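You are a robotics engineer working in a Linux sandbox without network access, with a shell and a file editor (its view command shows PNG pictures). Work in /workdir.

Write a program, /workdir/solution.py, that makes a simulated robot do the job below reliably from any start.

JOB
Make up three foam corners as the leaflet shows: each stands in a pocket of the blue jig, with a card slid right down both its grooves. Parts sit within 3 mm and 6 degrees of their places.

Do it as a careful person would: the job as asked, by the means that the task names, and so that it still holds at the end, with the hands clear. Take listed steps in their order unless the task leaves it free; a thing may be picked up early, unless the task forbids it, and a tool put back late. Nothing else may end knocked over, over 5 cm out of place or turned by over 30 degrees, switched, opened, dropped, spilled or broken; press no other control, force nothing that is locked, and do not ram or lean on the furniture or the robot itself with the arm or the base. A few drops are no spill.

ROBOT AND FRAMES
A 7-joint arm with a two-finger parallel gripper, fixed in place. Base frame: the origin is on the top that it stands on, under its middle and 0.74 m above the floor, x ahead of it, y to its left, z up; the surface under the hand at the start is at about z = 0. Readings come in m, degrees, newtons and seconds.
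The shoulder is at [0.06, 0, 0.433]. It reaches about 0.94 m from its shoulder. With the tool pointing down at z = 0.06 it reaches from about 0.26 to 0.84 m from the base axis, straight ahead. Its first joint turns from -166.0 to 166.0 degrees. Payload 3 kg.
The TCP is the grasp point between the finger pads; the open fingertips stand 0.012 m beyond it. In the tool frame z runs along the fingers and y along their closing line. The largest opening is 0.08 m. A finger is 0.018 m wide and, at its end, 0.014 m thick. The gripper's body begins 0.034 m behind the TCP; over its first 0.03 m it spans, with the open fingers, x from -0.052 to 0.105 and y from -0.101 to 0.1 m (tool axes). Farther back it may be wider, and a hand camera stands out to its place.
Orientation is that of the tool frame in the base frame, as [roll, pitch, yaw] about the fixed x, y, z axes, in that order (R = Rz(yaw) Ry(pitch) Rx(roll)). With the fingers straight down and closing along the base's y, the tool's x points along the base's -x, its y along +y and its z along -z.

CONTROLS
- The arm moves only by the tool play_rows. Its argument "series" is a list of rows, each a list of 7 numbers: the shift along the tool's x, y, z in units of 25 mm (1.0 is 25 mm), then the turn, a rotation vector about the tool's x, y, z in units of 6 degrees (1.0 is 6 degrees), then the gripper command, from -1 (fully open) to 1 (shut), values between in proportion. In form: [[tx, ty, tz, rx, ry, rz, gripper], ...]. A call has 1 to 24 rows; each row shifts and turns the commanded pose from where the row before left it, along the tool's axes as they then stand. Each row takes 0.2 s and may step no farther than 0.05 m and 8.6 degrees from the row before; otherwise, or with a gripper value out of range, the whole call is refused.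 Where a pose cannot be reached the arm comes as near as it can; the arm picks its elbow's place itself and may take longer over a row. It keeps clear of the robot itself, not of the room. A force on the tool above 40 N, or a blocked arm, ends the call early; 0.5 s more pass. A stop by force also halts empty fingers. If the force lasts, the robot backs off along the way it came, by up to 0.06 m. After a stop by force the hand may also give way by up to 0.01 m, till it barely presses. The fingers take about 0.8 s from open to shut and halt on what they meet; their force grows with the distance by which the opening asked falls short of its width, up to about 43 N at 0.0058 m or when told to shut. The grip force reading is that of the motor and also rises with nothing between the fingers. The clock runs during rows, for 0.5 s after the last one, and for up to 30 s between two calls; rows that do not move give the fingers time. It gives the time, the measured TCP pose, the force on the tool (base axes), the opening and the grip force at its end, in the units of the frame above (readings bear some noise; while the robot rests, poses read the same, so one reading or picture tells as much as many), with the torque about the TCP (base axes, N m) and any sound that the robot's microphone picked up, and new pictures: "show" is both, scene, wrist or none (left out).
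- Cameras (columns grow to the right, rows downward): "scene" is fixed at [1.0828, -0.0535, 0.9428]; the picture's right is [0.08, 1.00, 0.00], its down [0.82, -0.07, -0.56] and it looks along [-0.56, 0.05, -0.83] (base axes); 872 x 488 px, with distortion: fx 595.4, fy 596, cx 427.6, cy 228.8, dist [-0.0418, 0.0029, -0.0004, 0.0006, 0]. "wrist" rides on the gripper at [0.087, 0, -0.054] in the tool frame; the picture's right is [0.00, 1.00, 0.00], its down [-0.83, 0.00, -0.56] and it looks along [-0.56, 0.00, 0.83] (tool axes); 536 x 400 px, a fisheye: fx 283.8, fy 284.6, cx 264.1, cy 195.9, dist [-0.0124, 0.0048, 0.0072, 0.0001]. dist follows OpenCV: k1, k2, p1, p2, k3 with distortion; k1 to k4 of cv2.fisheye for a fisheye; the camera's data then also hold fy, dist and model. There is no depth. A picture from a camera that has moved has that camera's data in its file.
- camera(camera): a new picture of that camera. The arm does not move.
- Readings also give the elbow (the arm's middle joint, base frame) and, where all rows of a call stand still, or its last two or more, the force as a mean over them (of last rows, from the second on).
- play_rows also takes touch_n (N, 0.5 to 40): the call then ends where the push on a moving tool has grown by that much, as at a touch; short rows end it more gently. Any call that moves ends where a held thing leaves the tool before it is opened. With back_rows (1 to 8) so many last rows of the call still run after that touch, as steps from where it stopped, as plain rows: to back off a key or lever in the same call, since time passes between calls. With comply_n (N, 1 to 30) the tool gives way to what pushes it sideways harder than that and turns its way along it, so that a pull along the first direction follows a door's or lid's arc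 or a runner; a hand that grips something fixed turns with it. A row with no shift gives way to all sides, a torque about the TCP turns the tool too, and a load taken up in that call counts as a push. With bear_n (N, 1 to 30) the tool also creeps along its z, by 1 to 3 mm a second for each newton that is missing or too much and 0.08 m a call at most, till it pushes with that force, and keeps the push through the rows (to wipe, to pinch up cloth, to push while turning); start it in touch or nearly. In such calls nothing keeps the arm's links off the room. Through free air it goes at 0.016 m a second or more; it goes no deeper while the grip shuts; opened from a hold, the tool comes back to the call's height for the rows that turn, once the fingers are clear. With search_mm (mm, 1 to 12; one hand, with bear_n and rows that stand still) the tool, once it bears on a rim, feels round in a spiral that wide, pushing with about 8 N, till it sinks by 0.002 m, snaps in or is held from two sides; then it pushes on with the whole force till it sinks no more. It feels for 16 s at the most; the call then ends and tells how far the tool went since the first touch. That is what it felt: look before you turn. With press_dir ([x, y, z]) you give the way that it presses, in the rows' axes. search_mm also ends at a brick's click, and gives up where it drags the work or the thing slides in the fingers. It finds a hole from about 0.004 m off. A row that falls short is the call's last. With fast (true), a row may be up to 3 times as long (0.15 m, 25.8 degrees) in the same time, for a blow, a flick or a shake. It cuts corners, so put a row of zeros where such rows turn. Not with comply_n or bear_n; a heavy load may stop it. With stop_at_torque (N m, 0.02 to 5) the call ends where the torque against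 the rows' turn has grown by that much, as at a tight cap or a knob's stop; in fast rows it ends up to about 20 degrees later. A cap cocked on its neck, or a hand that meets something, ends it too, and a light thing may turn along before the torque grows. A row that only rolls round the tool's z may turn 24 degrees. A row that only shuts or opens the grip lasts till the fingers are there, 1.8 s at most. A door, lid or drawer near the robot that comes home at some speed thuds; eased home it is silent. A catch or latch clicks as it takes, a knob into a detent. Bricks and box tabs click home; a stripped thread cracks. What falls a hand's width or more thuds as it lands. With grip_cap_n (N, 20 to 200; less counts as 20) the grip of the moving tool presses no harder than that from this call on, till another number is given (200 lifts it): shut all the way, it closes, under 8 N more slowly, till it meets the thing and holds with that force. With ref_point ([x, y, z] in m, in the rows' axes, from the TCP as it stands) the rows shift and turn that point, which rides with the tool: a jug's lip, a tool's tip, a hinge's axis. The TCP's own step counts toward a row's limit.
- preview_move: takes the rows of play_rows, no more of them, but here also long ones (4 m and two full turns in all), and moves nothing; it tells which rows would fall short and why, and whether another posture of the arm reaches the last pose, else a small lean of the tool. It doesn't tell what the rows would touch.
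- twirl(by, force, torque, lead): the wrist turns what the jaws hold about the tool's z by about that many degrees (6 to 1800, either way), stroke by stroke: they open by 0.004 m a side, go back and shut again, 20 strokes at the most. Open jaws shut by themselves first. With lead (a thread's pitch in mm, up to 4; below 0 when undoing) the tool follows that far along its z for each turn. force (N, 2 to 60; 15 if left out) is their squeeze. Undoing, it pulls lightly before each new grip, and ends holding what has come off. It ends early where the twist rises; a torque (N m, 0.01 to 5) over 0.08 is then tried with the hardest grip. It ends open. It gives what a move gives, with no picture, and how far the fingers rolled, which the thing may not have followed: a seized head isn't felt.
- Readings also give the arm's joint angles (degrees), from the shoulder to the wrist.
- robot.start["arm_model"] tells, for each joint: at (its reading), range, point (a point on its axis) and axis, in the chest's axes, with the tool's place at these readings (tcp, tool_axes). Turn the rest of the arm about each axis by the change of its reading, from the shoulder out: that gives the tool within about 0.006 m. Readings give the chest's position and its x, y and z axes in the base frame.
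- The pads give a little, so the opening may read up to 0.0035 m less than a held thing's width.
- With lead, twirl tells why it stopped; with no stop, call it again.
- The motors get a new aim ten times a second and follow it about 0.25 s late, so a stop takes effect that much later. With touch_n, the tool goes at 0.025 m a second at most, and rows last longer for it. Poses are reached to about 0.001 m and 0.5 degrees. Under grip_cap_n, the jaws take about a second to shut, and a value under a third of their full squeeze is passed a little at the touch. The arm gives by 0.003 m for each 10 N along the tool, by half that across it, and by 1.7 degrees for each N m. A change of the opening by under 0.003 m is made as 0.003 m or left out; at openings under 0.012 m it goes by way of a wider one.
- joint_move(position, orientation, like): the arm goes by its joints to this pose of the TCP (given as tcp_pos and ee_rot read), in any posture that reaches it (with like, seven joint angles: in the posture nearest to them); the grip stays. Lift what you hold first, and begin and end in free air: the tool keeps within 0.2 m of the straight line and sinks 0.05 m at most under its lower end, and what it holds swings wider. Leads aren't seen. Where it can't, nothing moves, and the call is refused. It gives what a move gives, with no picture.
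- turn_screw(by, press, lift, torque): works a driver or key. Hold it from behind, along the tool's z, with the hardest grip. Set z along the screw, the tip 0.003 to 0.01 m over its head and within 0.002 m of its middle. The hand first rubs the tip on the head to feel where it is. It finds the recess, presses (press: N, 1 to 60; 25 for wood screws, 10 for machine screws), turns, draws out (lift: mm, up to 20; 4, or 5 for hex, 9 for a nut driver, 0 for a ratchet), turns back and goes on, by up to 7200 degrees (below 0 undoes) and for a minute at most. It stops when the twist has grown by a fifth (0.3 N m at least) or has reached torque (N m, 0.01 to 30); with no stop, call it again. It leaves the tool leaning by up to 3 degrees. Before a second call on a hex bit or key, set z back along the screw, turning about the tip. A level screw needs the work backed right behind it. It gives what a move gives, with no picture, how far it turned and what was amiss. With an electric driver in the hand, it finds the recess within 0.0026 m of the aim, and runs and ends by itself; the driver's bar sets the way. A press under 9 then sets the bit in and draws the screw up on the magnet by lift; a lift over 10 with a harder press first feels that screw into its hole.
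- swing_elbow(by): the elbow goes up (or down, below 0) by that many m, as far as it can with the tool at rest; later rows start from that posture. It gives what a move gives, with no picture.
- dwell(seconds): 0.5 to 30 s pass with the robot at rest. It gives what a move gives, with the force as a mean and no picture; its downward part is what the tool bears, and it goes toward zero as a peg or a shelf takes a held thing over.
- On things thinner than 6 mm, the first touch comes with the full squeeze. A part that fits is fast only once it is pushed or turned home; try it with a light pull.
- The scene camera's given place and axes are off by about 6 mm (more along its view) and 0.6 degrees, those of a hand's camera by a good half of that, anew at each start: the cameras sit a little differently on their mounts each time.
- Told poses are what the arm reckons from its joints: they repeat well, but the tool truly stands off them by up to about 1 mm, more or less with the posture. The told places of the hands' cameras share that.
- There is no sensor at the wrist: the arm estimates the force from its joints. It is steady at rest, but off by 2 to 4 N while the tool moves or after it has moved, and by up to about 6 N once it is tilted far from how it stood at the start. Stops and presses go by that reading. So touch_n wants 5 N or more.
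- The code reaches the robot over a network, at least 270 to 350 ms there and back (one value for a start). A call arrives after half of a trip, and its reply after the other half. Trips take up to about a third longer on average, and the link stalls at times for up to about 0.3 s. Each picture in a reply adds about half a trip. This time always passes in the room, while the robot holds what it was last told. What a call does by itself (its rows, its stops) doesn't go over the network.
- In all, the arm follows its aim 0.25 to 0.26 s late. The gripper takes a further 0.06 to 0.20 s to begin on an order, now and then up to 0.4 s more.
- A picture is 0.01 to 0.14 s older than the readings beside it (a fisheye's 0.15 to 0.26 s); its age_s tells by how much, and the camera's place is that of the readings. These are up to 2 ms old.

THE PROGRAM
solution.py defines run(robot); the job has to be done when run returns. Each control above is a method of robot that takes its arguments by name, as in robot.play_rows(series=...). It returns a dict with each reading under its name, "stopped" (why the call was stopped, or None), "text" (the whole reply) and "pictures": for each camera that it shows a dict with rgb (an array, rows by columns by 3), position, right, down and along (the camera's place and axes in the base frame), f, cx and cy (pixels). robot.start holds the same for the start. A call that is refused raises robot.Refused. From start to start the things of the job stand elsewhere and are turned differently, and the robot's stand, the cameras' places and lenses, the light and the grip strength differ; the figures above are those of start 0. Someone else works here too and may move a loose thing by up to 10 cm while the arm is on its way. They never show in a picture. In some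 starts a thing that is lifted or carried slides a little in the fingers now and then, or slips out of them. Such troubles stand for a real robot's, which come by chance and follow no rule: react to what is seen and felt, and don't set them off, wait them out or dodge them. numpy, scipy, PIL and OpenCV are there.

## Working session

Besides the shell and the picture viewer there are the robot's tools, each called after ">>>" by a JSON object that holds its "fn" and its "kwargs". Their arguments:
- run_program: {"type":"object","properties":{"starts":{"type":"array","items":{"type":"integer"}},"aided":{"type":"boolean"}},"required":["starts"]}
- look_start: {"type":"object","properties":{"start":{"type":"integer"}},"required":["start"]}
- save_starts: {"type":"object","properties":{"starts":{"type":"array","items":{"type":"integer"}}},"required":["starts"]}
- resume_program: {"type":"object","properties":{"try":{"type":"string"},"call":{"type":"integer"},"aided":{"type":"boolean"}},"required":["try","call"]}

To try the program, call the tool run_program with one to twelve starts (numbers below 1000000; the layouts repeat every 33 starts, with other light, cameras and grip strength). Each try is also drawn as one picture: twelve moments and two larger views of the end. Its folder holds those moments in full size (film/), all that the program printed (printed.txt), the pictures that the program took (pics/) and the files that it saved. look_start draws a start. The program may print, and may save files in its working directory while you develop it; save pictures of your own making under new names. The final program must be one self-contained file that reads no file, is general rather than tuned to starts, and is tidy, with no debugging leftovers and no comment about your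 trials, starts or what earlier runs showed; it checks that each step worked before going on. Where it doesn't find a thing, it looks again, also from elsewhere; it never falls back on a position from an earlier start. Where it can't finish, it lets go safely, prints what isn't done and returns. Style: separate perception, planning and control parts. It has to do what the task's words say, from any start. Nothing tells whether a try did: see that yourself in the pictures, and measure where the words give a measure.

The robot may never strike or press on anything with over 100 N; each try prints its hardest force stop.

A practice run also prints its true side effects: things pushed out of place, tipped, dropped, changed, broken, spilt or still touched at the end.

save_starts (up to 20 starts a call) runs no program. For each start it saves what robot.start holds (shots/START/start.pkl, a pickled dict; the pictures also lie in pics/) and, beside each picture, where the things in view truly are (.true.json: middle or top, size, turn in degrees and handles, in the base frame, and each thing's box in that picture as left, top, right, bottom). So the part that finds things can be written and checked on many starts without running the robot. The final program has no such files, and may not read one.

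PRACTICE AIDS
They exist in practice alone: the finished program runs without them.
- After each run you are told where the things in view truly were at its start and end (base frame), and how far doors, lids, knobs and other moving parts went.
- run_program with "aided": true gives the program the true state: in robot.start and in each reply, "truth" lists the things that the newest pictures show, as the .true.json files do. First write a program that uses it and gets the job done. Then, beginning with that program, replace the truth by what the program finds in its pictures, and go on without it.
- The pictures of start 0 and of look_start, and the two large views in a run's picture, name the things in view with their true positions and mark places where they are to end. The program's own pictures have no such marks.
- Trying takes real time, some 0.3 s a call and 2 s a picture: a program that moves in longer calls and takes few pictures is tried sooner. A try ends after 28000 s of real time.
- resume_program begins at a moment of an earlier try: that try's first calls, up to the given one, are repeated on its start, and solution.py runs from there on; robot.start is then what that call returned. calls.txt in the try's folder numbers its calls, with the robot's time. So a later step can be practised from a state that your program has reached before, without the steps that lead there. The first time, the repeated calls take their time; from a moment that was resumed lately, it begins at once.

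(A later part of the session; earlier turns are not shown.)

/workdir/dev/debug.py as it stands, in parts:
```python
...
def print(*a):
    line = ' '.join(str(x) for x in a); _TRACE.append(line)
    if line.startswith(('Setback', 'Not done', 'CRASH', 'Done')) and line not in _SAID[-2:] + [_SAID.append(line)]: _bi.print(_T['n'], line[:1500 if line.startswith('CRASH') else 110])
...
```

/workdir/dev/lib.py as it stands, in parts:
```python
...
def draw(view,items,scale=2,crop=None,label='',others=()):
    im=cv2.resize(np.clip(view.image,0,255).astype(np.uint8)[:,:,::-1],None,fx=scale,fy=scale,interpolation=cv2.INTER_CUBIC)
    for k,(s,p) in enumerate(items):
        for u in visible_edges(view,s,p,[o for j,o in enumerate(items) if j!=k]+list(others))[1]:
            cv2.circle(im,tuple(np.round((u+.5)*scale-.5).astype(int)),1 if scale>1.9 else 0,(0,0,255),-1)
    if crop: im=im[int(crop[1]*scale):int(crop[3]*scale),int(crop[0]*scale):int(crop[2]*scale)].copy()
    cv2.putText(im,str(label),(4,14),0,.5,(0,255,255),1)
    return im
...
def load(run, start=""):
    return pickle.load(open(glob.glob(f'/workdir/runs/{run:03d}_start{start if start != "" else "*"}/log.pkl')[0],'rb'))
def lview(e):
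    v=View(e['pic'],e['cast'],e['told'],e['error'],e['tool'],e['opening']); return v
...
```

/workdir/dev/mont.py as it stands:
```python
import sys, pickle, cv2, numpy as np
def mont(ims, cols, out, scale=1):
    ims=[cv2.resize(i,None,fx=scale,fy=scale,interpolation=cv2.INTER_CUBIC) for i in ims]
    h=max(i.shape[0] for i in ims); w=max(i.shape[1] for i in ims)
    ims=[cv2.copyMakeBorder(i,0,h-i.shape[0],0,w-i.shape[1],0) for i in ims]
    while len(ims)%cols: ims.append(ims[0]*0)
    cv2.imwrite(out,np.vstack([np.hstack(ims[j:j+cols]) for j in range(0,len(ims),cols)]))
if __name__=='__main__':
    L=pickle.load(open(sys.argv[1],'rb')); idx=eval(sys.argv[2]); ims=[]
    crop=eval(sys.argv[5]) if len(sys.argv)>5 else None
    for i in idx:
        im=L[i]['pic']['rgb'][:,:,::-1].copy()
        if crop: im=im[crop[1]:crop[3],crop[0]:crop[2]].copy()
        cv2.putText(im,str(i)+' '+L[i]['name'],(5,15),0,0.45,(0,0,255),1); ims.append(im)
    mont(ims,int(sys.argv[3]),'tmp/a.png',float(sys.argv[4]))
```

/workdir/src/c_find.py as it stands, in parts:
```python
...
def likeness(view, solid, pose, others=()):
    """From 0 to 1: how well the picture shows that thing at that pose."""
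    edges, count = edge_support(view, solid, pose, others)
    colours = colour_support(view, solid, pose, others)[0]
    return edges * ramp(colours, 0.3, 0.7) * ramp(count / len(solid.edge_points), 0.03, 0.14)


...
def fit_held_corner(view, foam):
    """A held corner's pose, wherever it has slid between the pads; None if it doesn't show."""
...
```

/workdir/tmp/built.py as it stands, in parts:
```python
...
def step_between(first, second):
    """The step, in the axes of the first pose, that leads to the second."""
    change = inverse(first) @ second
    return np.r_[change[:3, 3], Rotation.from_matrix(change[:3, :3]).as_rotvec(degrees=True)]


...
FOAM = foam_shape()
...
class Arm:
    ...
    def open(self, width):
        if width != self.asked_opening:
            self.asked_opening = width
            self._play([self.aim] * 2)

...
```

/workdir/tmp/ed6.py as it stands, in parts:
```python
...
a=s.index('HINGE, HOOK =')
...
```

```bash
cd /workdir; cat src/b_view.py; cat dev/lib.py; cat dev/debug.py
```

```text
# ======================================================================================
# Perception
# ======================================================================================

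def ramp(values, low, high):
    return np.clip((values - low) / (high - low), 0, 1)


def colour_cast(rgb):
    """The camera's tint: the logarithms of red, green and blue over green, where things are about grey."""
    levels = np.log(np.asarray(rgb, np.float32)[::3, ::3].reshape(-1, 3) + 4)
    tints = (levels - levels[:, 1:2])[(levels[:, 1] > np.log(50)) & (levels.max(axis=1) < np.log(250))]
    grey = (np.abs(tints[:, 0] - tints[:, 2] - 0.08) < 0.25) & (np.abs(tints.sum(axis=1) + 0.04) < 0.13)
    return np.median(tints[grey], axis=0) if grey.sum() > 20 else np.zeros(3, np.float32)


def camera_pose(picture):
    axes = np.array([picture["right"], picture["down"], picture["along"]], float).T
    return make_pose(picture["position"], Rotation.from_matrix(axes).as_matrix())


class View:
    """One picture with its camera: where that is told to be, and where it is with its mount's error."""

    def __init__(self, picture, cast, told, mount_error=None, tool=None, opening=0.0):
        self.cast, self.told, self.calibrated = cast, told, mount_error is not None
        self.pose = told @ mount_error if self.calibrated else told
        self.focal = np.array([picture["f"], picture.get("fy", picture["f"])])
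        self.centre = np.array([picture["cx"], picture["cy"]])
        self.dist = np.r_[picture.get("dist", []), np.zeros(5)]
        self.fisheye = picture.get("model") == "fisheye"
        self.image = cv2.GaussianBlur(np.asarray(picture["rgb"], np.float32), (0, 0), 0.7)
        self.tool = tool
        self.hand = [] if tool is None else hand_parts(tool, opening)
        self._colours = self._edge_maps = None

    @property
    def eye(self):
        return self.pose[:3, 3]

    def project(self, points, pose=None):
        """Pixels of points, for the camera's own pose or another."""
        pose = self.pose if pose is None else pose
        local = (points - pose[:3, 3]) @ pose[:3, :3]
        flat, depth, k = local[..., :2], local[..., 2], self.dist
        if self.fisheye:
            radius = np.linalg.norm(flat, axis=-1) + 1e-12
            angle = np.minimum(np.arctan2(radius, depth), 1.5)
            a2 = angle ** 2
            flat = flat * (angle * (1 + a2 * (k[0] + a2 * (k[1] + a2 * (k[2] + a2 * k[3])))) / radius)[..., None]
        else:
            x, y = np.moveaxis(np.clip(flat / np.maximum(depth, 1e-6)[..., None], -1.3, 1.3), -1, 0)
            r2 = x * x + y * y
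            scale = 1 + r2 * (k[0] + r2 * (k[1] + r2 * k[4]))
            flat = np.stack([x * scale + 2 * k[2] * x * y + k[3] * (r2 + 2 * x * x),
                             y * scale + 2 * k[3] * x * y + k[2] * (r2 + 2 * y * y)], axis=-1)
        return flat * self.focal + self.centre

    def frames(self, pixels, border=5):
        size = np.array(self.image.shape[1::-1])
        inside = np.all((pixels > border) & (pixels < size - 1 - border), axis=-1)
        if self.fisheye:
            inside &= np.linalg.norm(pixels - self.centre, axis=-1) < 1.05 * self.focal[0]
        return inside

    def sees(self, points, others=()):
        """Which points are in the picture and hidden neither by the hand nor by the other things."""
        seen = self.frames(self.project(points))
        for things, margin in ((self.hand, 2 * MM), (others, 0.3 * MM)):
            for solid, pose in things:
                back = inverse(pose)
                seen[seen] = ~solid.hides(transform(back, points[seen]), transform(back, self.eye), margin)
        return seen

    def sample(self, image, pixels, method=cv2.INTER_LINEAR):
        grid = np.atleast_2d(pixels[..., 0]).astype(np.float32), np.atleast_2d(pixels[..., 1]).astype(np.float32)
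        if not grid[0].size:
            return np.zeros(pixels.shape[:-1] + image.shape[2:], np.float32)
        return cv2.remap(image, *grid, method).reshape(pixels.shape[:-1] + image.shape[2:])

    def colour(self, name):
        """A map, from 0 to 1, of how much each pixel looks like that material."""
        if self._colours is None:
            red, green, blue = np.moveaxis(np.log(self.image + 4) - self.cast, -1, 0)
            warmth, greenness = red - blue, green - red
            wood = ramp(warmth, 0.1, 0.22) * ramp(-greenness, -0.05, 0.0)
            beyond_wood = warmth - np.interp(green, np.log([80, 135, 210]), [0.68, 0.6, 0.46]).astype(np.float32)
            white = (ramp(-np.abs(warmth + 0.04), -0.28, -0.18) * ramp(-greenness, -0.13, -0.07)
                     * ramp(green, np.log(30), np.log(55)))
            short_of_wood = np.interp(green, np.log([110, 155, 185, 210]), [0.32, 0.25, 0.19, 0.11]) - warmth
            pale = ramp(short_of_wood, -0.03, 0.03) * ramp(-greenness, -0.1, -0.05) * ramp(warmth, -0.45, -0.3)
            self._colours = {"pale": pale.astype(np.float32), "blue": ramp(blue - green, 0.12, 0.24) * ramp(-warmth, 0.25, 0.4),
                             "wood": wood, "kraft": wood * ramp(beyond_wood, -0.05, 0.05), "white": white,
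                             "dull kraft": wood * ramp(warmth, 0.15, 0.45),
                             "table": ramp(greenness, 0.06, 0.11) * ramp(green - blue, -0.08, -0.02)}
        return self._colours[name]

    def edge_maps(self):
        """For eight directions, how clearly each pixel lies on an edge that crosses that direction."""
        if self._edge_maps is None:
            dx, dy = (cv2.Sobel(self.image, cv2.CV_32F, *order, scale=1 / 8) for order in ((1, 0), (0, 1)))
            maps = []
            for angle in np.arange(8) * np.pi / 8:
                c, s = float(np.cos(angle)), float(np.sin(angle))
                across, along = np.linalg.norm(c * dx + s * dy, axis=2), np.linalg.norm(c * dy - s * dx, axis=2)
                strength = np.maximum(across - 1.2 * along - 0.7, 0)
                maps.append(cv2.GaussianBlur(strength / (strength + 6), (0, 0), 1.0))
            self._edge_maps = np.array(maps)
        return self._edge_maps

    def nearest_edges(self, pixels, normals, span):
        """Offset along the normal, and strength, of the likeliest edge within the span of each pixel."""
        steps = np.arange(-span - 1, span + 1.01, 0.5)
        line = pixels[:, None] + steps[:, None] * normals[:, None]
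        sideways = (normals[:, ::-1] * [-1, 1])[:, None]
        profile = sum(self.sample(self.image, line + k * sideways, cv2.INTER_CUBIC) for k in (-1.2, 0, 1.2)) / 3
        slope = np.linalg.norm(profile[:, 2:] - profile[:, :-2], axis=2)
        before, at, after = slope[:, :-2], slope[:, 1:-1], slope[:, 2:]
        merit = np.where((at >= before) & (at > after), np.sqrt(at) * np.exp(-(steps[2:-2] / span) ** 2), 0)
        best = np.arange(len(pixels)), merit.argmax(axis=1)
        bend = np.minimum(before[best] - 2 * at[best] + after[best], -1e-6)
        offsets = steps[2:-2][best[1]] + np.clip(0.25 * (before[best] - after[best]) / bend, -0.5, 0.5)
        return offsets, np.where(merit[best] > 0, at[best], 0)


def hand_parts(tool, opening):
    return [(PALM, tool)] + [(finger, tool @ make_pose((0, side * opening / 2, 0))) for side, finger in FINGERS.items()]


def visible_edges(view, solid, pose, others=()):
    """Edge points of a thing that the view shows (in the thing's frame), their pixels and normals."""
    eye = transform(inverse(pose), view.eye)
    facing = np.einsum("nij,nj->ni", solid.edge_faces, unit(eye - solid.edge_points)) > 0
    keep = facing.sum(axis=1) == 1 if solid is CARD else facing.any(axis=1)
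    keep[keep] = ~solid.hides(solid.edge_points[keep], eye)
    keep[keep] = view.sees(transform(pose, solid.edge_points[keep]), others)
    points = solid.edge_points[keep]
    pixels = view.project(transform(pose, points))
    tangents = view.project(transform(pose, points + MM * solid.edge_ways[keep])) - pixels
    scale = view.focal[0] * MM / np.linalg.norm(points - eye, axis=1)
    long = np.linalg.norm(tangents, axis=1) > 0.2 * scale
    return points[long], pixels[long], unit(tangents[long])[:, ::-1] * [-1, 1]


def edge_support(view, solid, pose, others=()):
    """The share of a thing's visible edges that the picture bears out, and how many points that rests on."""
    _, pixels, normals = visible_edges(view, solid, pose, others)
    offsets, strengths = view.nearest_edges(pixels, normals, 2.0)
    return np.sum((np.abs(offsets) < 1.0) & (strengths > 3)) / max(len(pixels), 1), len(pixels)


def colour_support(view, solid, pose, others=()):
    """The share of a thing's visible faces that have the right colour, and how many points that rests on.

    Of foam only the upper faces count, since its sides take on the tint of what is near.
    """
    eye = transform(inverse(pose), view.eye)
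    keep = np.sum(solid.skin_normals * unit(eye - solid.skin), axis=1) > 0.15
    if solid is FOAM:
        keep &= solid.skin_normals @ pose[2, :3] > 0.5
    keep[keep] = ~solid.hides(solid.skin[keep], eye)
    keep[keep] = view.sees(transform(pose, solid.skin[keep]), others)
    pixels, names = view.project(transform(pose, solid.skin[keep])), solid.skin_colours[keep]
    total = sum(view.sample(view.colour(name), pixels[names == name]).sum() for name in set(names))
    return total / max(len(names), 1), len(names)


def fit_edges(views, solid, guess, doubt, others=(), spans=(4, 3, 2, 2), mount_doubt=None, prior=None):
    """Fit a thing's pose, and if asked the camera's mount error, to the edges in some views.

    The doubt is how far the pose may lie from the prior (or the guess): six figures, in the thing's axes.
    """
    prior = guess if prior is None else prior
    doubts = np.r_[doubt, [] if mount_doubt is None else mount_doubt]
    mount = step_between(views[0].told, views[0].pose)
    values = np.r_[step_between(prior, guess), [] if mount_doubt is None else mount] / doubts

    def unpack(scaled):
        full = scaled * doubts
        return prior @ step_pose(full[:6]), step_pose(full[6:] if len(full) > 6 else mount)

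    for span in spans:
        pose, error = unpack(values)
        matches = []
        for view in views:
            if mount_doubt is not None:
                view.pose = view.told @ error
            points, pixels, normals = visible_edges(view, solid, pose, others)
            offsets, strengths = view.nearest_edges(pixels, normals, span)
            weights = ramp(strengths, 2, 14)
            matches.append((view, points, pixels + offsets[:, None] * normals, normals, weights))

        def misses(scaled):
            pose, error = unpack(scaled)
            return np.concatenate([
                ((view.project(transform(pose, points), view.pose if mount_doubt is None else view.told @ error)
                  - targets) * normals).sum(axis=1) for view, points, targets, normals, _ in matches])

        trust = np.concatenate([match[4] for match in matches])
        base = misses(values)
        slopes = np.array([(misses(values + 1e-3 * e) - base) / 1e-3 for e in np.eye(len(values))]).T
        change = np.zeros(len(values))
        for _ in range(6):
            weights = 0.3 * trust / (1 + ((base + slopes @ change) / (span / 4)) ** 2)
            change = -np.linalg.solve((slopes.T * weights) @ slopes + np.eye(len(values)),
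                                      slopes.T @ (weights * base) + values)
        values = values + change
    return unpack(values)


def search_nearby(view, solid, guess, ranges, others=(), pivot=np.eye(4), count=3):
    """The best few poses on a grid round a guess. Ranges: {axis of the pivot frame, 0 to 5: (extent, step)}."""
    points, _, normals = visible_edges(view, solid, guess, others)
    if len(points) < 10:
        return [guess]
    every = max(1, len(points) // 200)
    points = transform(inverse(pivot), points[::every])
    bins = np.round(np.arctan2(normals[::every, 1], normals[::every, 0]) * 8 / np.pi).astype(int) % 8
    ticks = [np.arange(-round(e / s), round(e / s) + 1) * s for e, s in (ranges.get(i, (0, 1)) for i in range(6))]
    steps = np.array(list(itertools.product(*ticks)), float)
    maps, scores = view.edge_maps(), []
    for part in np.array_split(steps, len(steps) // 500 + 1):
        turned = Rotation.from_rotvec(part[:, 3:], degrees=True).as_matrix() @ points.T
        pixels = view.project(transform(guess @ pivot, turned.transpose(0, 2, 1) + part[:, None, :3]))
        columns, rows = (np.clip(np.round(pixels[..., i]).astype(int), 0, maps.shape[2 - i] - 1) for i in (0, 1))
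        scores.append(maps[bins, rows, columns].mean(axis=1))
    scores, grain = np.concatenate(scores), np.array([ranges.get(i, (0, 1))[1] for i in range(6)])
    best = []
    while len(best) < count and scores.max() > 0:
        step = steps[scores.argmax()]
        best.append(guess @ pivot @ step_pose(step) @ inverse(pivot))
        scores[np.all(np.abs(steps - step) < 2.5 * grain, axis=1)] = 0
    return best or [guess]

import glob, os, json, pickle, sys
src=''.join(open(f).read() for f in sorted(glob.glob('/workdir/src/*.py')))
open('/workdir/tmp/built.py','w').write(src)
exec(compile(src,'/workdir/tmp/built.py','exec'))
sys.path.insert(0,'/workdir/dev')
from mont import mont
IDS=sorted(int(x) for x in os.listdir('/workdir/shots') if os.path.exists(f'/workdir/shots/{x}/start.pkl'))
def shot(i): return pickle.load(open(f'/workdir/shots/{i}/start.pkl','rb'))
def truth(i,cam='scene'): return json.load(open(f'/workdir/shots/{i}/pics/000_{cam}.true.json'))['things']
SOL={'corner jig':JIG,'grooved foam corner':FOAM,'card stand':STAND,'kraft facing card':CARD}
def tpose(t): return level_pose(t['centre'][0],t['centre'][1],t['centre'][2]-t['size'][2]/2,t['yaw'])
def draw(view,items,scale=2,crop=None,label='',others=()):
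    im=cv2.resize(np.clip(view.image,0,255).astype(np.uint8)[:,:,::-1],None,fx=scale,fy=scale,interpolation=cv2.INTER_CUBIC)
    for k,(s,p) in enumerate(items):
        for u in visible_edges(view,s,p,[o for j,o in enumerate(items) if j!=k]+list(others))[1]:
            cv2.circle(im,tuple(np.round((u+.5)*scale-.5).astype(int)),1 if scale>1.9 else 0,(0,0,255),-1)
    if crop: im=im[int(crop[1]*scale):int(crop[3]*scale),int(crop[0]*scale):int(crop[2]*scale)].copy()
    cv2.putText(im,str(label),(4,14),0,.5,(0,255,255),1)
    return im
np.set_printoptions(precision=2,suppress=True,linewidth=170)
def load(run, start=""):
    return pickle.load(open(glob.glob(f'/workdir/runs/{run:03d}_start{start if start != "" else "*"}/log.pkl')[0],'rb'))
def lview(e):
    v=View(e['pic'],e['cast'],e['told'],e['error'],e['tool'],e['opening']); return v
def lfits(e): return [(SOL[f['name']],f['pose']) for f in e['fits']]


# ---- development tracing
import pickle as _pk, time as _tm, traceback as _tb, sys as _sys
np.set_printoptions(precision=1, suppress=True, linewidth=200)
import builtins as _bi
_TRACE = []; _SAID = []
def print(*a):
    line = ' '.join(str(x) for x in a); _TRACE.append(line)
    if line.startswith(('Setback', 'Not done', 'CRASH', 'Done')) and line not in _SAID[-2:] + [_SAID.append(line)]: _bi.print(_T['n'], line[:1500 if line.startswith('CRASH') else 110])
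_LOG = []; _T = {'truth': None, 'n': 0, 'time': 0}
_NAMES = {id(JIG): 'corner jig', id(FOAM): 'grooved foam corner', id(STAND): 'card stand', id(CARD): 'kraft facing card'}
def _pp(p): return '(%.1f %.1f %.1f y%.1f t%.1f)' % (*(p[:3, 3] * 1e3), yaw_of(p), angle_between(p[:3, 2], UP))
def _vs(solid, pose):
    ts = [t for t in (_T['truth'] or []) if t['name'] == _NAMES.get(id(solid))]
    if not ts: return ''
    c = transform(pose, solid.middle); t = min(ts, key=lambda t: np.linalg.norm(c - t['centre']))
    return ' err %s %.1f' % ((c - t['centre']) * 1e3, (yaw_of(pose) - t['yaw'] + 90) % 180 - 90)
class _Robot:
    def __init__(s, r): s.r = r; s.start = r.start; s.Refused = r.Refused
    def __getattr__(s, name):
        def call(**kw):
            rep = getattr(s.r, name)(**kw); _T['n'] += 1; _T['time'] = rep.get('time', _T['time'])
            if rep.get('truth'): _T['truth'] = rep['truth']
            f = _sys._getframe(1); who = []
            while f and len(who) < 4:
                if not f.f_code.co_name.startswith(('_', '<')): who.append(f.f_code.co_name)
                f = f.f_back
            if 'tcp_pos' in rep:
                extra = [l for l in rep['text'].split('\n') if not l.startswith(('time','tcp_pos','ee_rot','ft_f','torque','gripper_w','grasp_f','joint','elbow','chest','stopped','mean force'))]
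                print('%d %.0fs %s n%d p%s r%s w%.1f F%s q%s %s %s' % (_T['n'], rep['time'], '<'.join(who[:3]), len(kw.get('series', [])), np.array(rep['tcp_pos']) * 1e3, rep['ee_rot'], rep['gripper_width'] * 1e3,
                      rep['ft_force'], np.round(rep['joint angles']).astype(int), 'STOP ' + rep['stopped'][:150] if rep['stopped'] else '', ' | '.join(e[:120] for e in extra if e and 'pics/' not in e and 'picture' not in e)))
            else: print(_T['n'], name, rep['text'][:300])
            return rep
        return call
def _wrap_view(name):
    old = getattr(Eyes, name)
    def new(s):
        v = old(s); v.index = len(_LOG)
        _LOG.append(dict(cam=name, name=_sys._getframe(1).f_code.co_name, pic=s.arm.reply['pictures'][name], cast=v.cast, told=v.told, error=(inverse(v.told) @ v.pose) if v.calibrated else None, tool=v.tool, opening=s.arm.opening, truth=_T['truth'], call=_T['n'], fits=[]))
        print('   VIEW', v.index, name); return v
    setattr(Eyes, name, new)
_wrap_view('wrist'); _wrap_view('scene')
_locate, _find, _fhc, _cal, _pg = locate, find_things, fit_held_card, Eyes.calibrate, plan_grasp
_depth = [0]
def _keep(view, solid, pose, merit, guess=None, others=()):
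    if hasattr(view, 'index'): _LOG[view.index]['fits'].append(dict(name=_NAMES.get(id(solid)), pose=pose, merit=merit, guess=guess, others=[(_NAMES.get(id(s)), p) for s, p in others]))
def locate(view, solid, guess, doubt, others=(), *a, **k):
    pose, merit = _locate(view, solid, guess, doubt, others, *a, **k)
    if not _depth[0]:
        st = step_between(guess, pose); _keep(view, solid, pose, merit, guess, others)
        print('   locate', _NAMES.get(id(solid)), _pp(pose), 'merit %.2f' % merit, 'moved', st[:3] * 1e3, st[3:], _vs(solid, pose))
    return pose, merit
def find_things(view, kind, *a, **k):
    _depth[0] += 1; t = _tm.time(); out = _find(view, kind, *a, **k); _depth[0] -= 1
    for p, m in out[:4 if kind is FOAMS else 2]:
        if m > 0.3: print('   find', _NAMES.get(id(kind.solid)), _pp(p), 'merit %.2f' % m, _vs(kind.solid, p), '%.1fs' % (_tm.time() - t)); _keep(view, kind.solid, p, m)
    return out
def fit_held_card(view, card, *a, **k):
    out = _fhc(view, card, *a, **k)
    if out is None: print('   held card None', _vs(CARD, card)); _keep(view, CARD, card, 0, card)
    else: st = step_between(card, out); print('   held card moved', st[:3] * 1e3, st[3:], _vs(CARD, out)); _keep(view, CARD, out, 1, card)
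    return out
def _calibrate(s, *a):
    jig = _cal(s, *a); st = step_between(np.eye(4), s.mount_error)
    print('   calibrated', st[:3] * 1e3, np.round(st[3:], 2).tolist(), _pp(jig), _vs(JIG, jig)); return jig
Eyes.calibrate = _calibrate
def plan_grasp(reach, foam, *a, **k):
    out = _pg(reach, foam, *a, **k); print('   grasp', out and (out.wall, round(out.cost), out.skew, 'spare %.1f' % (reach.spare(foam @ out.tool) * 1e3))); return out
_insp = Scout.inspect
def _inspect(s, pocket):
    o, p = _insp(s, pocket); print('   OFFSET', pocket, o[:3] * 1e3, o[3:], {g: round(float(v) * 1e3) for g, v in p.items()}); return o, p
Scout.inspect = _inspect
_ins = Job.insist
def _insist(s, step, *a):
    def logged(*a):
        try: return step(*a)
        except Trouble as t:
            if 'left the tool' in str(t) or 'hold nothing' in str(t) or 'slipped' in str(t):
                at = s.arm.tool; print('Setback DROP', 'foam' if s.held is FOAM else 'card', (at[:3, 3] * 1e3).round())
            raise
    return _ins(s, logged, *a)
Job.insist = _insist
_fs = find_stray
def find_stray(views, solid, area, things):
    t = _tm.time(); card, merit = _fs(views, solid, area, things)
    odd = [(np.round(np.array(x['centre']) * 1e3).astype(int).tolist(), x['tilt']) for x in _T['truth'] or [] if x['name'] == _NAMES[id(solid)] and x['tilt'] > 3]
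    if card is None: print('Done stray None', len(views), odd)
    else:
        for v in views[-3:]: _keep(v, solid, card, merit)
        print('Done stray %s v%d/%d %.2f t%.0f%s' % (_NAMES[id(solid)][-6:], len(views), views[-1].index, merit, tilt_of(card), _vs(solid, card)[:24]), odd)
    return card, merit
def _timed(name):
    old = globals()[name]
    def new(*a):
        t = _tm.time(); out = old(*a); print('   ' + name, out and (_pp(out[0]), _pp(out[1]), out[2:]), '%.1fs' % (_tm.time() - t)); return out
    globals()[name] = new
_timed('plan_drag'); _timed('plan_shove')
_run = run
def run(robot):
    try: _run(_Robot(robot))
    except Exception: print('CRASH', _tb.format_exc())
    _pk.dump(_LOG, open('log.pkl', 'wb')); open('trace.txt', 'w').write('\n'.join(_TRACE) + '\n')
```

```bash
cd /workdir; cat src/c_find.py
```

```text
def doubts(across, height, lean, yaw):
    """Six figures of doubt about a pose, from millimetres and degrees."""
    return np.array([across * MM, across * MM, height * MM, lean, lean, yaw])


class Kind:
    """How a kind of thing is looked for: by the outline of its main face, of one colour, at one height."""

    def __init__(self, solid, colour, outline, level, foot, yaws, lean):
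        self.solid, self.colour, self.outline = solid, colour, np.array(outline) * MM
        self.level, self.foot, self.yaws, self.lean = level * MM, foot * MM, yaws, lean


def rectangle(length, width):
    return [(-length / 2, -width / 2), (length / 2, -width / 2), (length / 2, width / 2), (-length / 2, width / 2)]


FOAMS = Kind(FOAM, "white", [(-45, -45), (-25, -45), (-25, 25), (45, 25), (45, 45), (-45, 45)],
             105, 5, range(0, 360, 6), 3.0)
JIGS = Kind(JIG, "blue", rectangle(345, 120), 14, 0, range(0, 180, 3), 0.1)
STANDS = Kind(STAND, "wood", rectangle(170, 170), 6, 0, range(0, 90, 4), 0.1)
WORKSPACE = np.array([[-0.25, -0.85], [1.1, 0.85]])


def plan_pixels(view, level, area, cell):
    """The pixels of a grid on a level plane, and which of them the picture covers."""
    xs, ys = (np.arange(area[0][i], area[1][i], cell) for i in (0, 1))
    pixels = view.project(np.dstack([*np.meshgrid(xs, ys), np.full((len(ys), len(xs)), level)]))
    return pixels, view.frames(pixels, 2)


def outline_candidates(view, kind, area, count):
    """Poses where the kind's colour fills its outline and an edge runs round it, the best first."""
    cell = 3 * MM
    half = int(np.linalg.norm(kind.outline, axis=1).max() / cell) + 6
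    pixels, covered = plan_pixels(view, kind.level, area, cell)
    colour = np.pad(view.sample(view.colour(kind.colour), pixels) * covered, half).astype(np.float32)
    flat = view.sample(view.image, pixels)
    dx, dy = (np.pad(cv2.Sobel(flat, cv2.CV_32F, *order, scale=1 / 8) * covered[..., None],
                     ((half, half), (half, half), (0, 0))) for order in ((1, 0), (0, 1)))
    xx, xy, yy = (dx * dx).sum(axis=2), (dx * dy).sum(axis=2), (dy * dy).sum(axis=2)
    best, turns = np.zeros(covered.shape, np.float32), np.zeros(covered.shape)

    def mean_under(image, mask):
        return cv2.matchTemplate(image, (mask / mask.sum()).astype(np.float32), cv2.TM_CCORR)

    for yaw in kind.yaws:
        corners = np.round((kind.outline @ turn(UP, yaw)[:2, :2].T / cell + half) * 16).astype(np.int32)
        inside, *lines = np.zeros((3, 2 * half + 1, 2 * half + 1), np.uint8)
        cv2.fillPoly(inside, [corners], 1, shift=4)
        for i, (a, b) in enumerate(zip(corners, np.roll(corners, -1, axis=0))):
            cv2.line(lines[i % 2], a.tolist(), b.tolist(), 1, shift=4)
        c, s = float(np.cos(np.radians(yaw))), float(np.sin(np.radians(yaw)))
        slopes = [np.sqrt(np.abs(a * a * xx + 2 * a * b * xy + b * b * yy)) for a, b in ((-s, c), (c, s))]
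        edges = 0
        for line, across, along in zip(lines, slopes, slopes[::-1]):
            strength = np.maximum(across - 1.2 * along - 1, 0)
            edges = edges + mean_under(cv2.GaussianBlur(strength / (strength + 5), (0, 0), 0.8), line) / 2
        filled = mean_under(colour, cv2.erode(inside, np.ones((3, 3), np.uint8)))
        if kind.solid is not FOAM:
            edges = edges + 0.4 * (filled - mean_under(colour, cv2.dilate(inside, np.ones((9, 9), np.uint8)) - inside))
        score = edges * ramp(filled, 0.1, 0.7)
        turns[score > best] = yaw
        best = np.maximum(best, score)
    found = []
    while len(found) < count and best.max() > 0.1:
        row, column = np.unravel_index(best.argmax(), best.shape)
        found.append(level_pose(area[0][0] + column * cell, area[0][1] + row * cell, kind.foot, turns[row, column]))
        cv2.circle(best, (int(column), int(row)), 8, 0, -1)
    return found


def likeness(view, solid, pose, others=()):
    """From 0 to 1: how well the picture shows that thing at that pose."""
    edges, count = edge_support(view, solid, pose, others)
    colours = colour_support(view, solid, pose, others)[0]
    return edges * ramp(colours, 0.3, 0.7) * ramp(count / len(solid.edge_points), 0.03, 0.14)


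def stands_on_table(view, solid, pose):
    """Whether table or board shows round a thing's foot."""
    radius = np.abs(solid.corners[:, :2]).max(axis=0) * 1.15 + 20 * MM
    angles = np.radians(np.arange(0, 360, 10))
    ring = np.clip(np.c_[np.cos(angles), np.sin(angles)] * 1.3, -1, 1) * radius
    points = transform(pose, np.c_[ring, np.zeros(len(ring))])
    pixels = view.project(points[view.sees(points, [(solid, pose)])])
    return np.sum(view.sample(view.colour("table") + view.colour("wood"), pixels)) > max(0.25 * len(pixels), 3)


def locate(view, solid, guess, doubt, others=(), ranges=None, pivot=np.eye(4)):
    """A thing's pose near a guess, and its likeness there."""
    starts = [guess] + (search_nearby(view, solid, guess, ranges, others, pivot) if ranges else [])
    fits = [fit_edges([view], solid, start, doubt, others, prior=guess)[0] for start in starts]
    merits = [likeness(view, solid, pose, others) for pose in fits]
    best = int(np.argmax(merits)) if max(merits) > merits[0] + 0.05 else 0
    return fits[best], merits[best]


def slide_ranges(across, yaw, step=1.5):
    return {0: (across * MM, step * MM), 1: (across * MM, step * MM), 5: (yaw, step * 1.3)}


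def placed(pose, parts):
    return [(solid, pose @ place) for solid, place in parts]


def cards_in(stand, slots):
    return [(CARD, stand @ SLOTS[i]) for i in slots]


def cards_show(view, stand, load, others=()):
    """From 0 to 1: how much kraft shows where the cards of a stand would be."""
    cards = placed(stand, load)
    shares, counts = np.array([colour_support(view, *card, [*others, (STAND, stand), *cards[:i], *cards[i + 1:]])
                               for i, card in enumerate(cards)]).T
    return ramp((shares @ counts + 8) / (counts.sum() + 10), -0.1, 0.75)


def find_things(view, kind, area=WORKSPACE, others=(), tries=6, load=()):
    """Things of a kind that stand upright within an area: (pose, likeness), the best first.

    The load is what such a thing carries, as (shape, pose in its frame).
    """
    height_doubt = 2.0 if view.calibrated else 8.0
    doubt = doubts(10, height_doubt, max(kind.lean, height_doubt / 8), 6)
    found = []
    for candidate in outline_candidates(view, kind, area, tries):
        if kind is FOAMS and any(apart(candidate, pose)[0] < 0.06 and merit > 0.7 for pose, merit in found):
            continue
        for yaw in {JIG: (0, 180), STAND: (0, 90, 180, 270)}.get(kind.solid, (0,)):
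            guess = candidate @ level_pose(0, 0, 0, yaw)
            if stands_on_table(view, kind.solid, guess):
                pose, merit = locate(view, kind.solid, guess, doubt, [*others, *placed(guess, load)],
                                     slide_ranges(9, 6, 2.2))
                found.append((pose, merit * (cards_show(view, pose, load, others) if kind is STANDS and load else 1)))
    kept = []
    for pose, merit in sorted(found, key=lambda item: -item[1]):
        better = [(kind.solid, other) for other, _ in kept]
        if gap([(kind.solid, pose)], [*better, *others]) > -8 * MM:
            kept.append((pose, likeness(view, FOAM, pose, [*others, *better]) if kind is FOAMS else merit))
    return sorted(kept, key=lambda item: -item[1])


def table_edge(view, start, others):
    """The table's edge as a pose on it whose y points off the table, sought along the y of the start pose."""
    sides, lengths = np.arange(-0.12, 0.125, 0.01), np.arange(0, 0.35, MM)
    points = transform(start, [[x, y, 0] for x in sides for y in lengths])
    seen = view.sees(points, others).reshape(len(sides), -1)
    table = view.sample(view.colour("table"), view.project(points).reshape(len(sides), -1, 2))
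    ends = np.cumsum((table - 0.5) * seen, axis=1).argmax(axis=1)
    clear = np.array([10 < end < len(lengths) - 10 and row[end - 10:end + 10].all() for row, end in zip(seen, ends)])
    if clear.sum() < 6:
        return None
    slope, length = siegelslopes(lengths[ends[clear]] + MM / 2, sides[clear])
    return start @ level_pose(0, length, 0, np.degrees(np.arctan(slope)))


def fit_held_corner(view, foam):
    """A held corner's pose, wherever it has slid between the pads; None if it doesn't show."""
    for across, swing, step in ((10, 12, 1.5), (22, 40, 2.5), (24, 100, 4)):
        ranges = {0: (across * MM, step * MM), 2: (across * MM, step * MM), 4: (swing, step)}
        pose, merit = locate(view, FOAM, foam, doubts(across / 2, across / 2, swing / 4, 2), (), ranges,
                             inverse(foam) @ view.tool)
        if merit > 0.65:
            break
    return pose if merit > 0.4 else None


def strip_along(view, start, end, before):
    """The picture, free of its tint, on a strip from before one point to another: half a pixel a sample."""
    first, last = view.project(np.array([start, end]))
    way = unit(last - first)
    along, across = np.arange(-before, np.linalg.norm(last - first), 0.5), np.arange(-14, 14.1, 0.5)
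    pixels = first + along[:, None, None] * way + across[None, :, None] * way[::-1] * [1, -1]
    return view.sample(view.image, pixels) / np.exp(view.cast), pixels


def ridge_of(values, distance):
    """How far each value of a strip exceeds those at a distance on either side of it."""
    return values - np.maximum(np.roll(values, distance, axis=1), np.roll(values, -distance, axis=1))


def line_start(ridge, pixels, least):
    """The pixel where a thin line begins that runs on to the strip's end; None if there is no such line."""
    column = np.maximum(ridge[len(ridge) // 2:], 0).mean(axis=0).argmax()
    if not 8 <= column < ridge.shape[1] - 8:
        return None
    strength = ridge[:, column - 4:column + 5].max(axis=1)
    present = strength > least
    row = int((np.cumsum(~present) - np.cumsum(present)).argmax())
    if present[row:].mean() < 0.6 or not 8 <= row < len(ridge) - 30:
        return None
    rising = np.clip(strength[row - 8:row + 8] / np.median(strength[row + 6:row + 24]), 0, 1)
    weights = np.maximum(ridge[row + 4:row + 40, column - 8:column + 9], 0).sum(axis=0)
    middle = weights @ pixels[row + 7, column - 8:column + 9] / weights.sum()
    return middle + (0.5 - rising.sum()) * (pixels[1, 0] - pixels[0, 0])


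def card_tip(view, card):
    """The pixel of the near low corner of a card in the fingers, which is seen edge on."""
    strip, pixels = strip_along(view, *transform(card, [CARD_TIP, (CARD_TIP + CARD_SHOULDER) / 2]), 40)
    return line_start(ridge_of(np.maximum(strip[..., 0] - strip[..., 2], 0), 13), pixels, 9)


def card_heel(view, card):
    """The pixel of the far top corner of a card in the fingers."""
    strip, pixels = strip_along(view, *transform(card, [CARD_HEEL, CARD_SHOULDER]), 14)
    levels = np.log(strip + 8)
    brown, dark = ridge_of(levels[..., 0] - levels[..., 2], 10), ridge_of(-levels[..., 1], 10)
    return line_start(np.minimum(np.maximum(brown, 0.4 * dark), 0.3), pixels, 0.12)


def fit_held_card(view, card):
    """A held card's pose, shifted so that its corners lie where the picture shows them; None if it doesn't show."""
    tip, heel = card_tip(view, card), card_heel(view, card)
    if tip is None:
        return None

    def misses(shift, heel):
        shown = view.project(transform(card, np.array([CARD_TIP, CARD_HEEL]) + shift * MM))
        sliding = [shift[2], 2.5] if heel is None else [shift[2] / 6, shown[1, 1] - heel[1]]
        return np.r_[(shown[0] - tip) / 0.4, shift[:2] / [1.5, 3], sliding]

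    fits = [least_squares(misses, np.zeros(3), args=[pixel]) for pixel in (None, heel)]
    return card @ make_pose(min(fits, key=lambda fit: fit.cost).x * MM)


def groove_shows(view, foam, groove):
    """Whether a view looks at the open side of a groove."""
    return transform(inverse(foam @ GROOVES[groove]), view.eye)[1] < -0.03


def card_stands_proud(view, foam, groove):
    """How far the card in a groove stands above its place; None if no card shows there."""
    heights = np.arange(60, 170) * MM
    points = np.array([[[x * MM, MM, z] for z in heights] for x in (-8, -4, 0, 4, 8)])
    pixels = view.project(transform(foam @ GROOVES[groove], points))
    kraft = np.median(view.sample(view.colour("dull kraft"), pixels) * view.frames(pixels), axis=0) > 0.5
    if kraft[:15].mean() < 0.6:
        return None
    return heights[8 + np.convolve(kraft[8:], np.ones(3))[2:].argmin()] - MM / 2 - CARD_HEIGHT


class Eyes:
    """Takes pictures and knows how the hand's camera sits."""

    def __init__(self, arm, start):
        wrist, scene = start["pictures"]["wrist"], start["pictures"]["scene"]
        self.arm = arm
        self.mount, self.mount_error = inverse(arm.tool) @ camera_pose(wrist), None
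        rows, columns = wrist["rgb"].shape[:2]
        self.wrist_cast = colour_cast(wrist["rgb"][int(0.92 * rows):, columns // 3:2 * columns // 3])
        self.scene_cast = colour_cast(scene["rgb"])

    def wrist(self):
        picture = self.arm.picture("wrist")
        tool = make_pose(self.arm.tool[:3, 3], camera_pose(picture)[:3, :3] @ self.mount[:3, :3].T)
        return View(picture, self.wrist_cast, tool @ self.mount, self.mount_error, tool, self.arm.opening)

    def scene(self):
        picture = self.arm.picture("scene")
        return View(picture, self.scene_cast, camera_pose(picture), tool=self.arm.tool, opening=self.arm.opening)

    def calibrate(self, views, sightings):
        """Fit the mount's error to views of the jig from several sides; gives the jig's pose."""
        mount_doubt, jig_doubt = doubts(5, 8, 0.5, 0.5), doubts(20, 0.3, 0.1, 5)
        level = level_pose(*sightings[0][:2, 3], 0, yaw_of(sightings[0]))

        def misses(values):
            error, jig = step_pose(values[:6] * mount_doubt), level @ step_pose(values[6:] * jig_doubt)
            return np.concatenate([step_between(jig, view.told @ error @ inverse(view.pose) @ seen)
                                   / doubts(0.7, 1, 0.5, 0.3) for view, seen in zip(views, sightings)] + [values])

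        values = least_squares(misses, np.zeros(12), loss="soft_l1").x
        for view in views:
            view.pose = view.told @ step_pose(values[:6] * mount_doubt)
        jig, self.mount_error = fit_edges(views, JIG, level @ step_pose(values[6:] * jig_doubt), jig_doubt,
                                          mount_doubt=mount_doubt, prior=level)
        return jig
```

```bash
cd /workdir; cat > dev/theld.py <<'EOF'
exec(open('/workdir/dev/lib.py').read())
import time
L=load(37,24)
for i,e in enumerate(L[:16]): print(i,e['cam'],e['name'],e['call'],[(f['name'][-6:],round(float(f['merit']),2)) for f in e['fits']])
ims=[]
# in_hand from view 8/9 guess
prev=None
for i in range(7,14):
    e=L[i]
    fs=[f for f in e['fits'] if f['name']=='grooved foam corner']
    if not fs or e['name']!='look_with_load': continue
    v=lview(e)
    g=fs[0]['guess']
    t=time.time(); p=fit_held_corner(v,g)
    print(i,time.time()-t, None if p is None else (step_between(g,p)*[1e3,1e3,1e3,1,1,1], likeness(v,FOAM,p)))
    ims.append(draw(v,[(FOAM,p if p is not None else g)],1.3,label=i))
cv2.imwrite('/workdir/tmp/a.png',mont(ims,3) if 0 else np.vstack([np.hstack((ims+[ims[0]*0]*3)[k:k+2]) for k in range(0,len(ims),2)]))
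EOF
python3 dev/theld.py
```

```text
Traceback (most recent call last):
  File "/workdir/dev/theld.py", line 4, in <module>
    for i,e in enumerate(L[:16]): print(i,e['cam'],e['name'],e['call'],[(f['name'][-6:],round(float(f['merit']),2)) for f in e['fits']])
                                                                         ~~~~~~~~~^^^^^
TypeError: 'NoneType' object is not subscriptable
```

```bash
cd /workdir; sed -i "s/(f\['name'\]\[-6:\]/((f['name'] or '')[-6:]/" dev/theld.py; python3 dev/theld.py
```

```text
0 scene survey 1 [('er jig', 0.96), ('er jig', 0.76), ('', 1.0), ('', 0.24), ('', 0.25), ('', 0.4), ('', 0.37), ('', 0.41), ('corner', 0.93), ('corner', 0.91), ('corner', 0.91), (' stand', 0.85), (' stand', 0.64)]
1 wrist look_at 4 [('er jig', 0.84), ('er jig', 0.46)]
2 wrist survey 6 [('er jig', 0.91), ('er jig', 0.53)]
3 wrist survey 8 [('er jig', 0.88), ('er jig', 0.62)]
4 wrist survey 10 [('er jig', 0.95), ('er jig', 0.7)]
5 wrist survey 12 [('er jig', 0.91), ('er jig', 0.51)]
6 wrist look_at 15 [(' stand', 0.93), (' stand', 0.39)]
7 wrist look_at 19 [('corner', 0.94), ('corner', 0.89), ('corner', 0.84)]
8 wrist grip_corner 22 [('corner', 0.89)]
9 wrist look_with_load 27 [('corner', 0.84)]
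10 wrist look_with_load 31 [('corner', 0.16), ('corner', 0.29), ('er jig', 0.0)]
11 wrist look_with_load 33 [('corner', 0.18), ('corner', 0.37), ('er jig', 0.0)]
12 wrist look_with_load 37 [('corner', 0.25), ('corner', 0.35)]
13 wrist look_at 45 [('er jig', 0.86), ('er jig', 0.52)]
14 wrist look_at 47 [('corner', 0.51)]
15 wrist look_at 49 [('corner', 0.93), ('corner', 0.89), ('corner', 0.5), ('corner', 0.48)]
9 0.259197473526001 (array([-0.84,  0.7 , -1.38,  0.23, -0.47, -0.53]), np.float64(0.8372093023255814))
10 0.9502780437469482 (array([ 91.35,   0.67,  20.91,   0.3 , -58.98,  -0.16]), np.float64(0.8189655172413793))
11 0.9478974342346191 (array([ 91.32,   0.67,  20.98,   0.29, -58.99,  -0.2 ]), np.float64(0.8017241379310345))
12 0.964158296585083 (array([ 88.34,   0.64,  17.07,   0.37, -56.66,  -0.23]), np.float64(0.8559322033898306))
```

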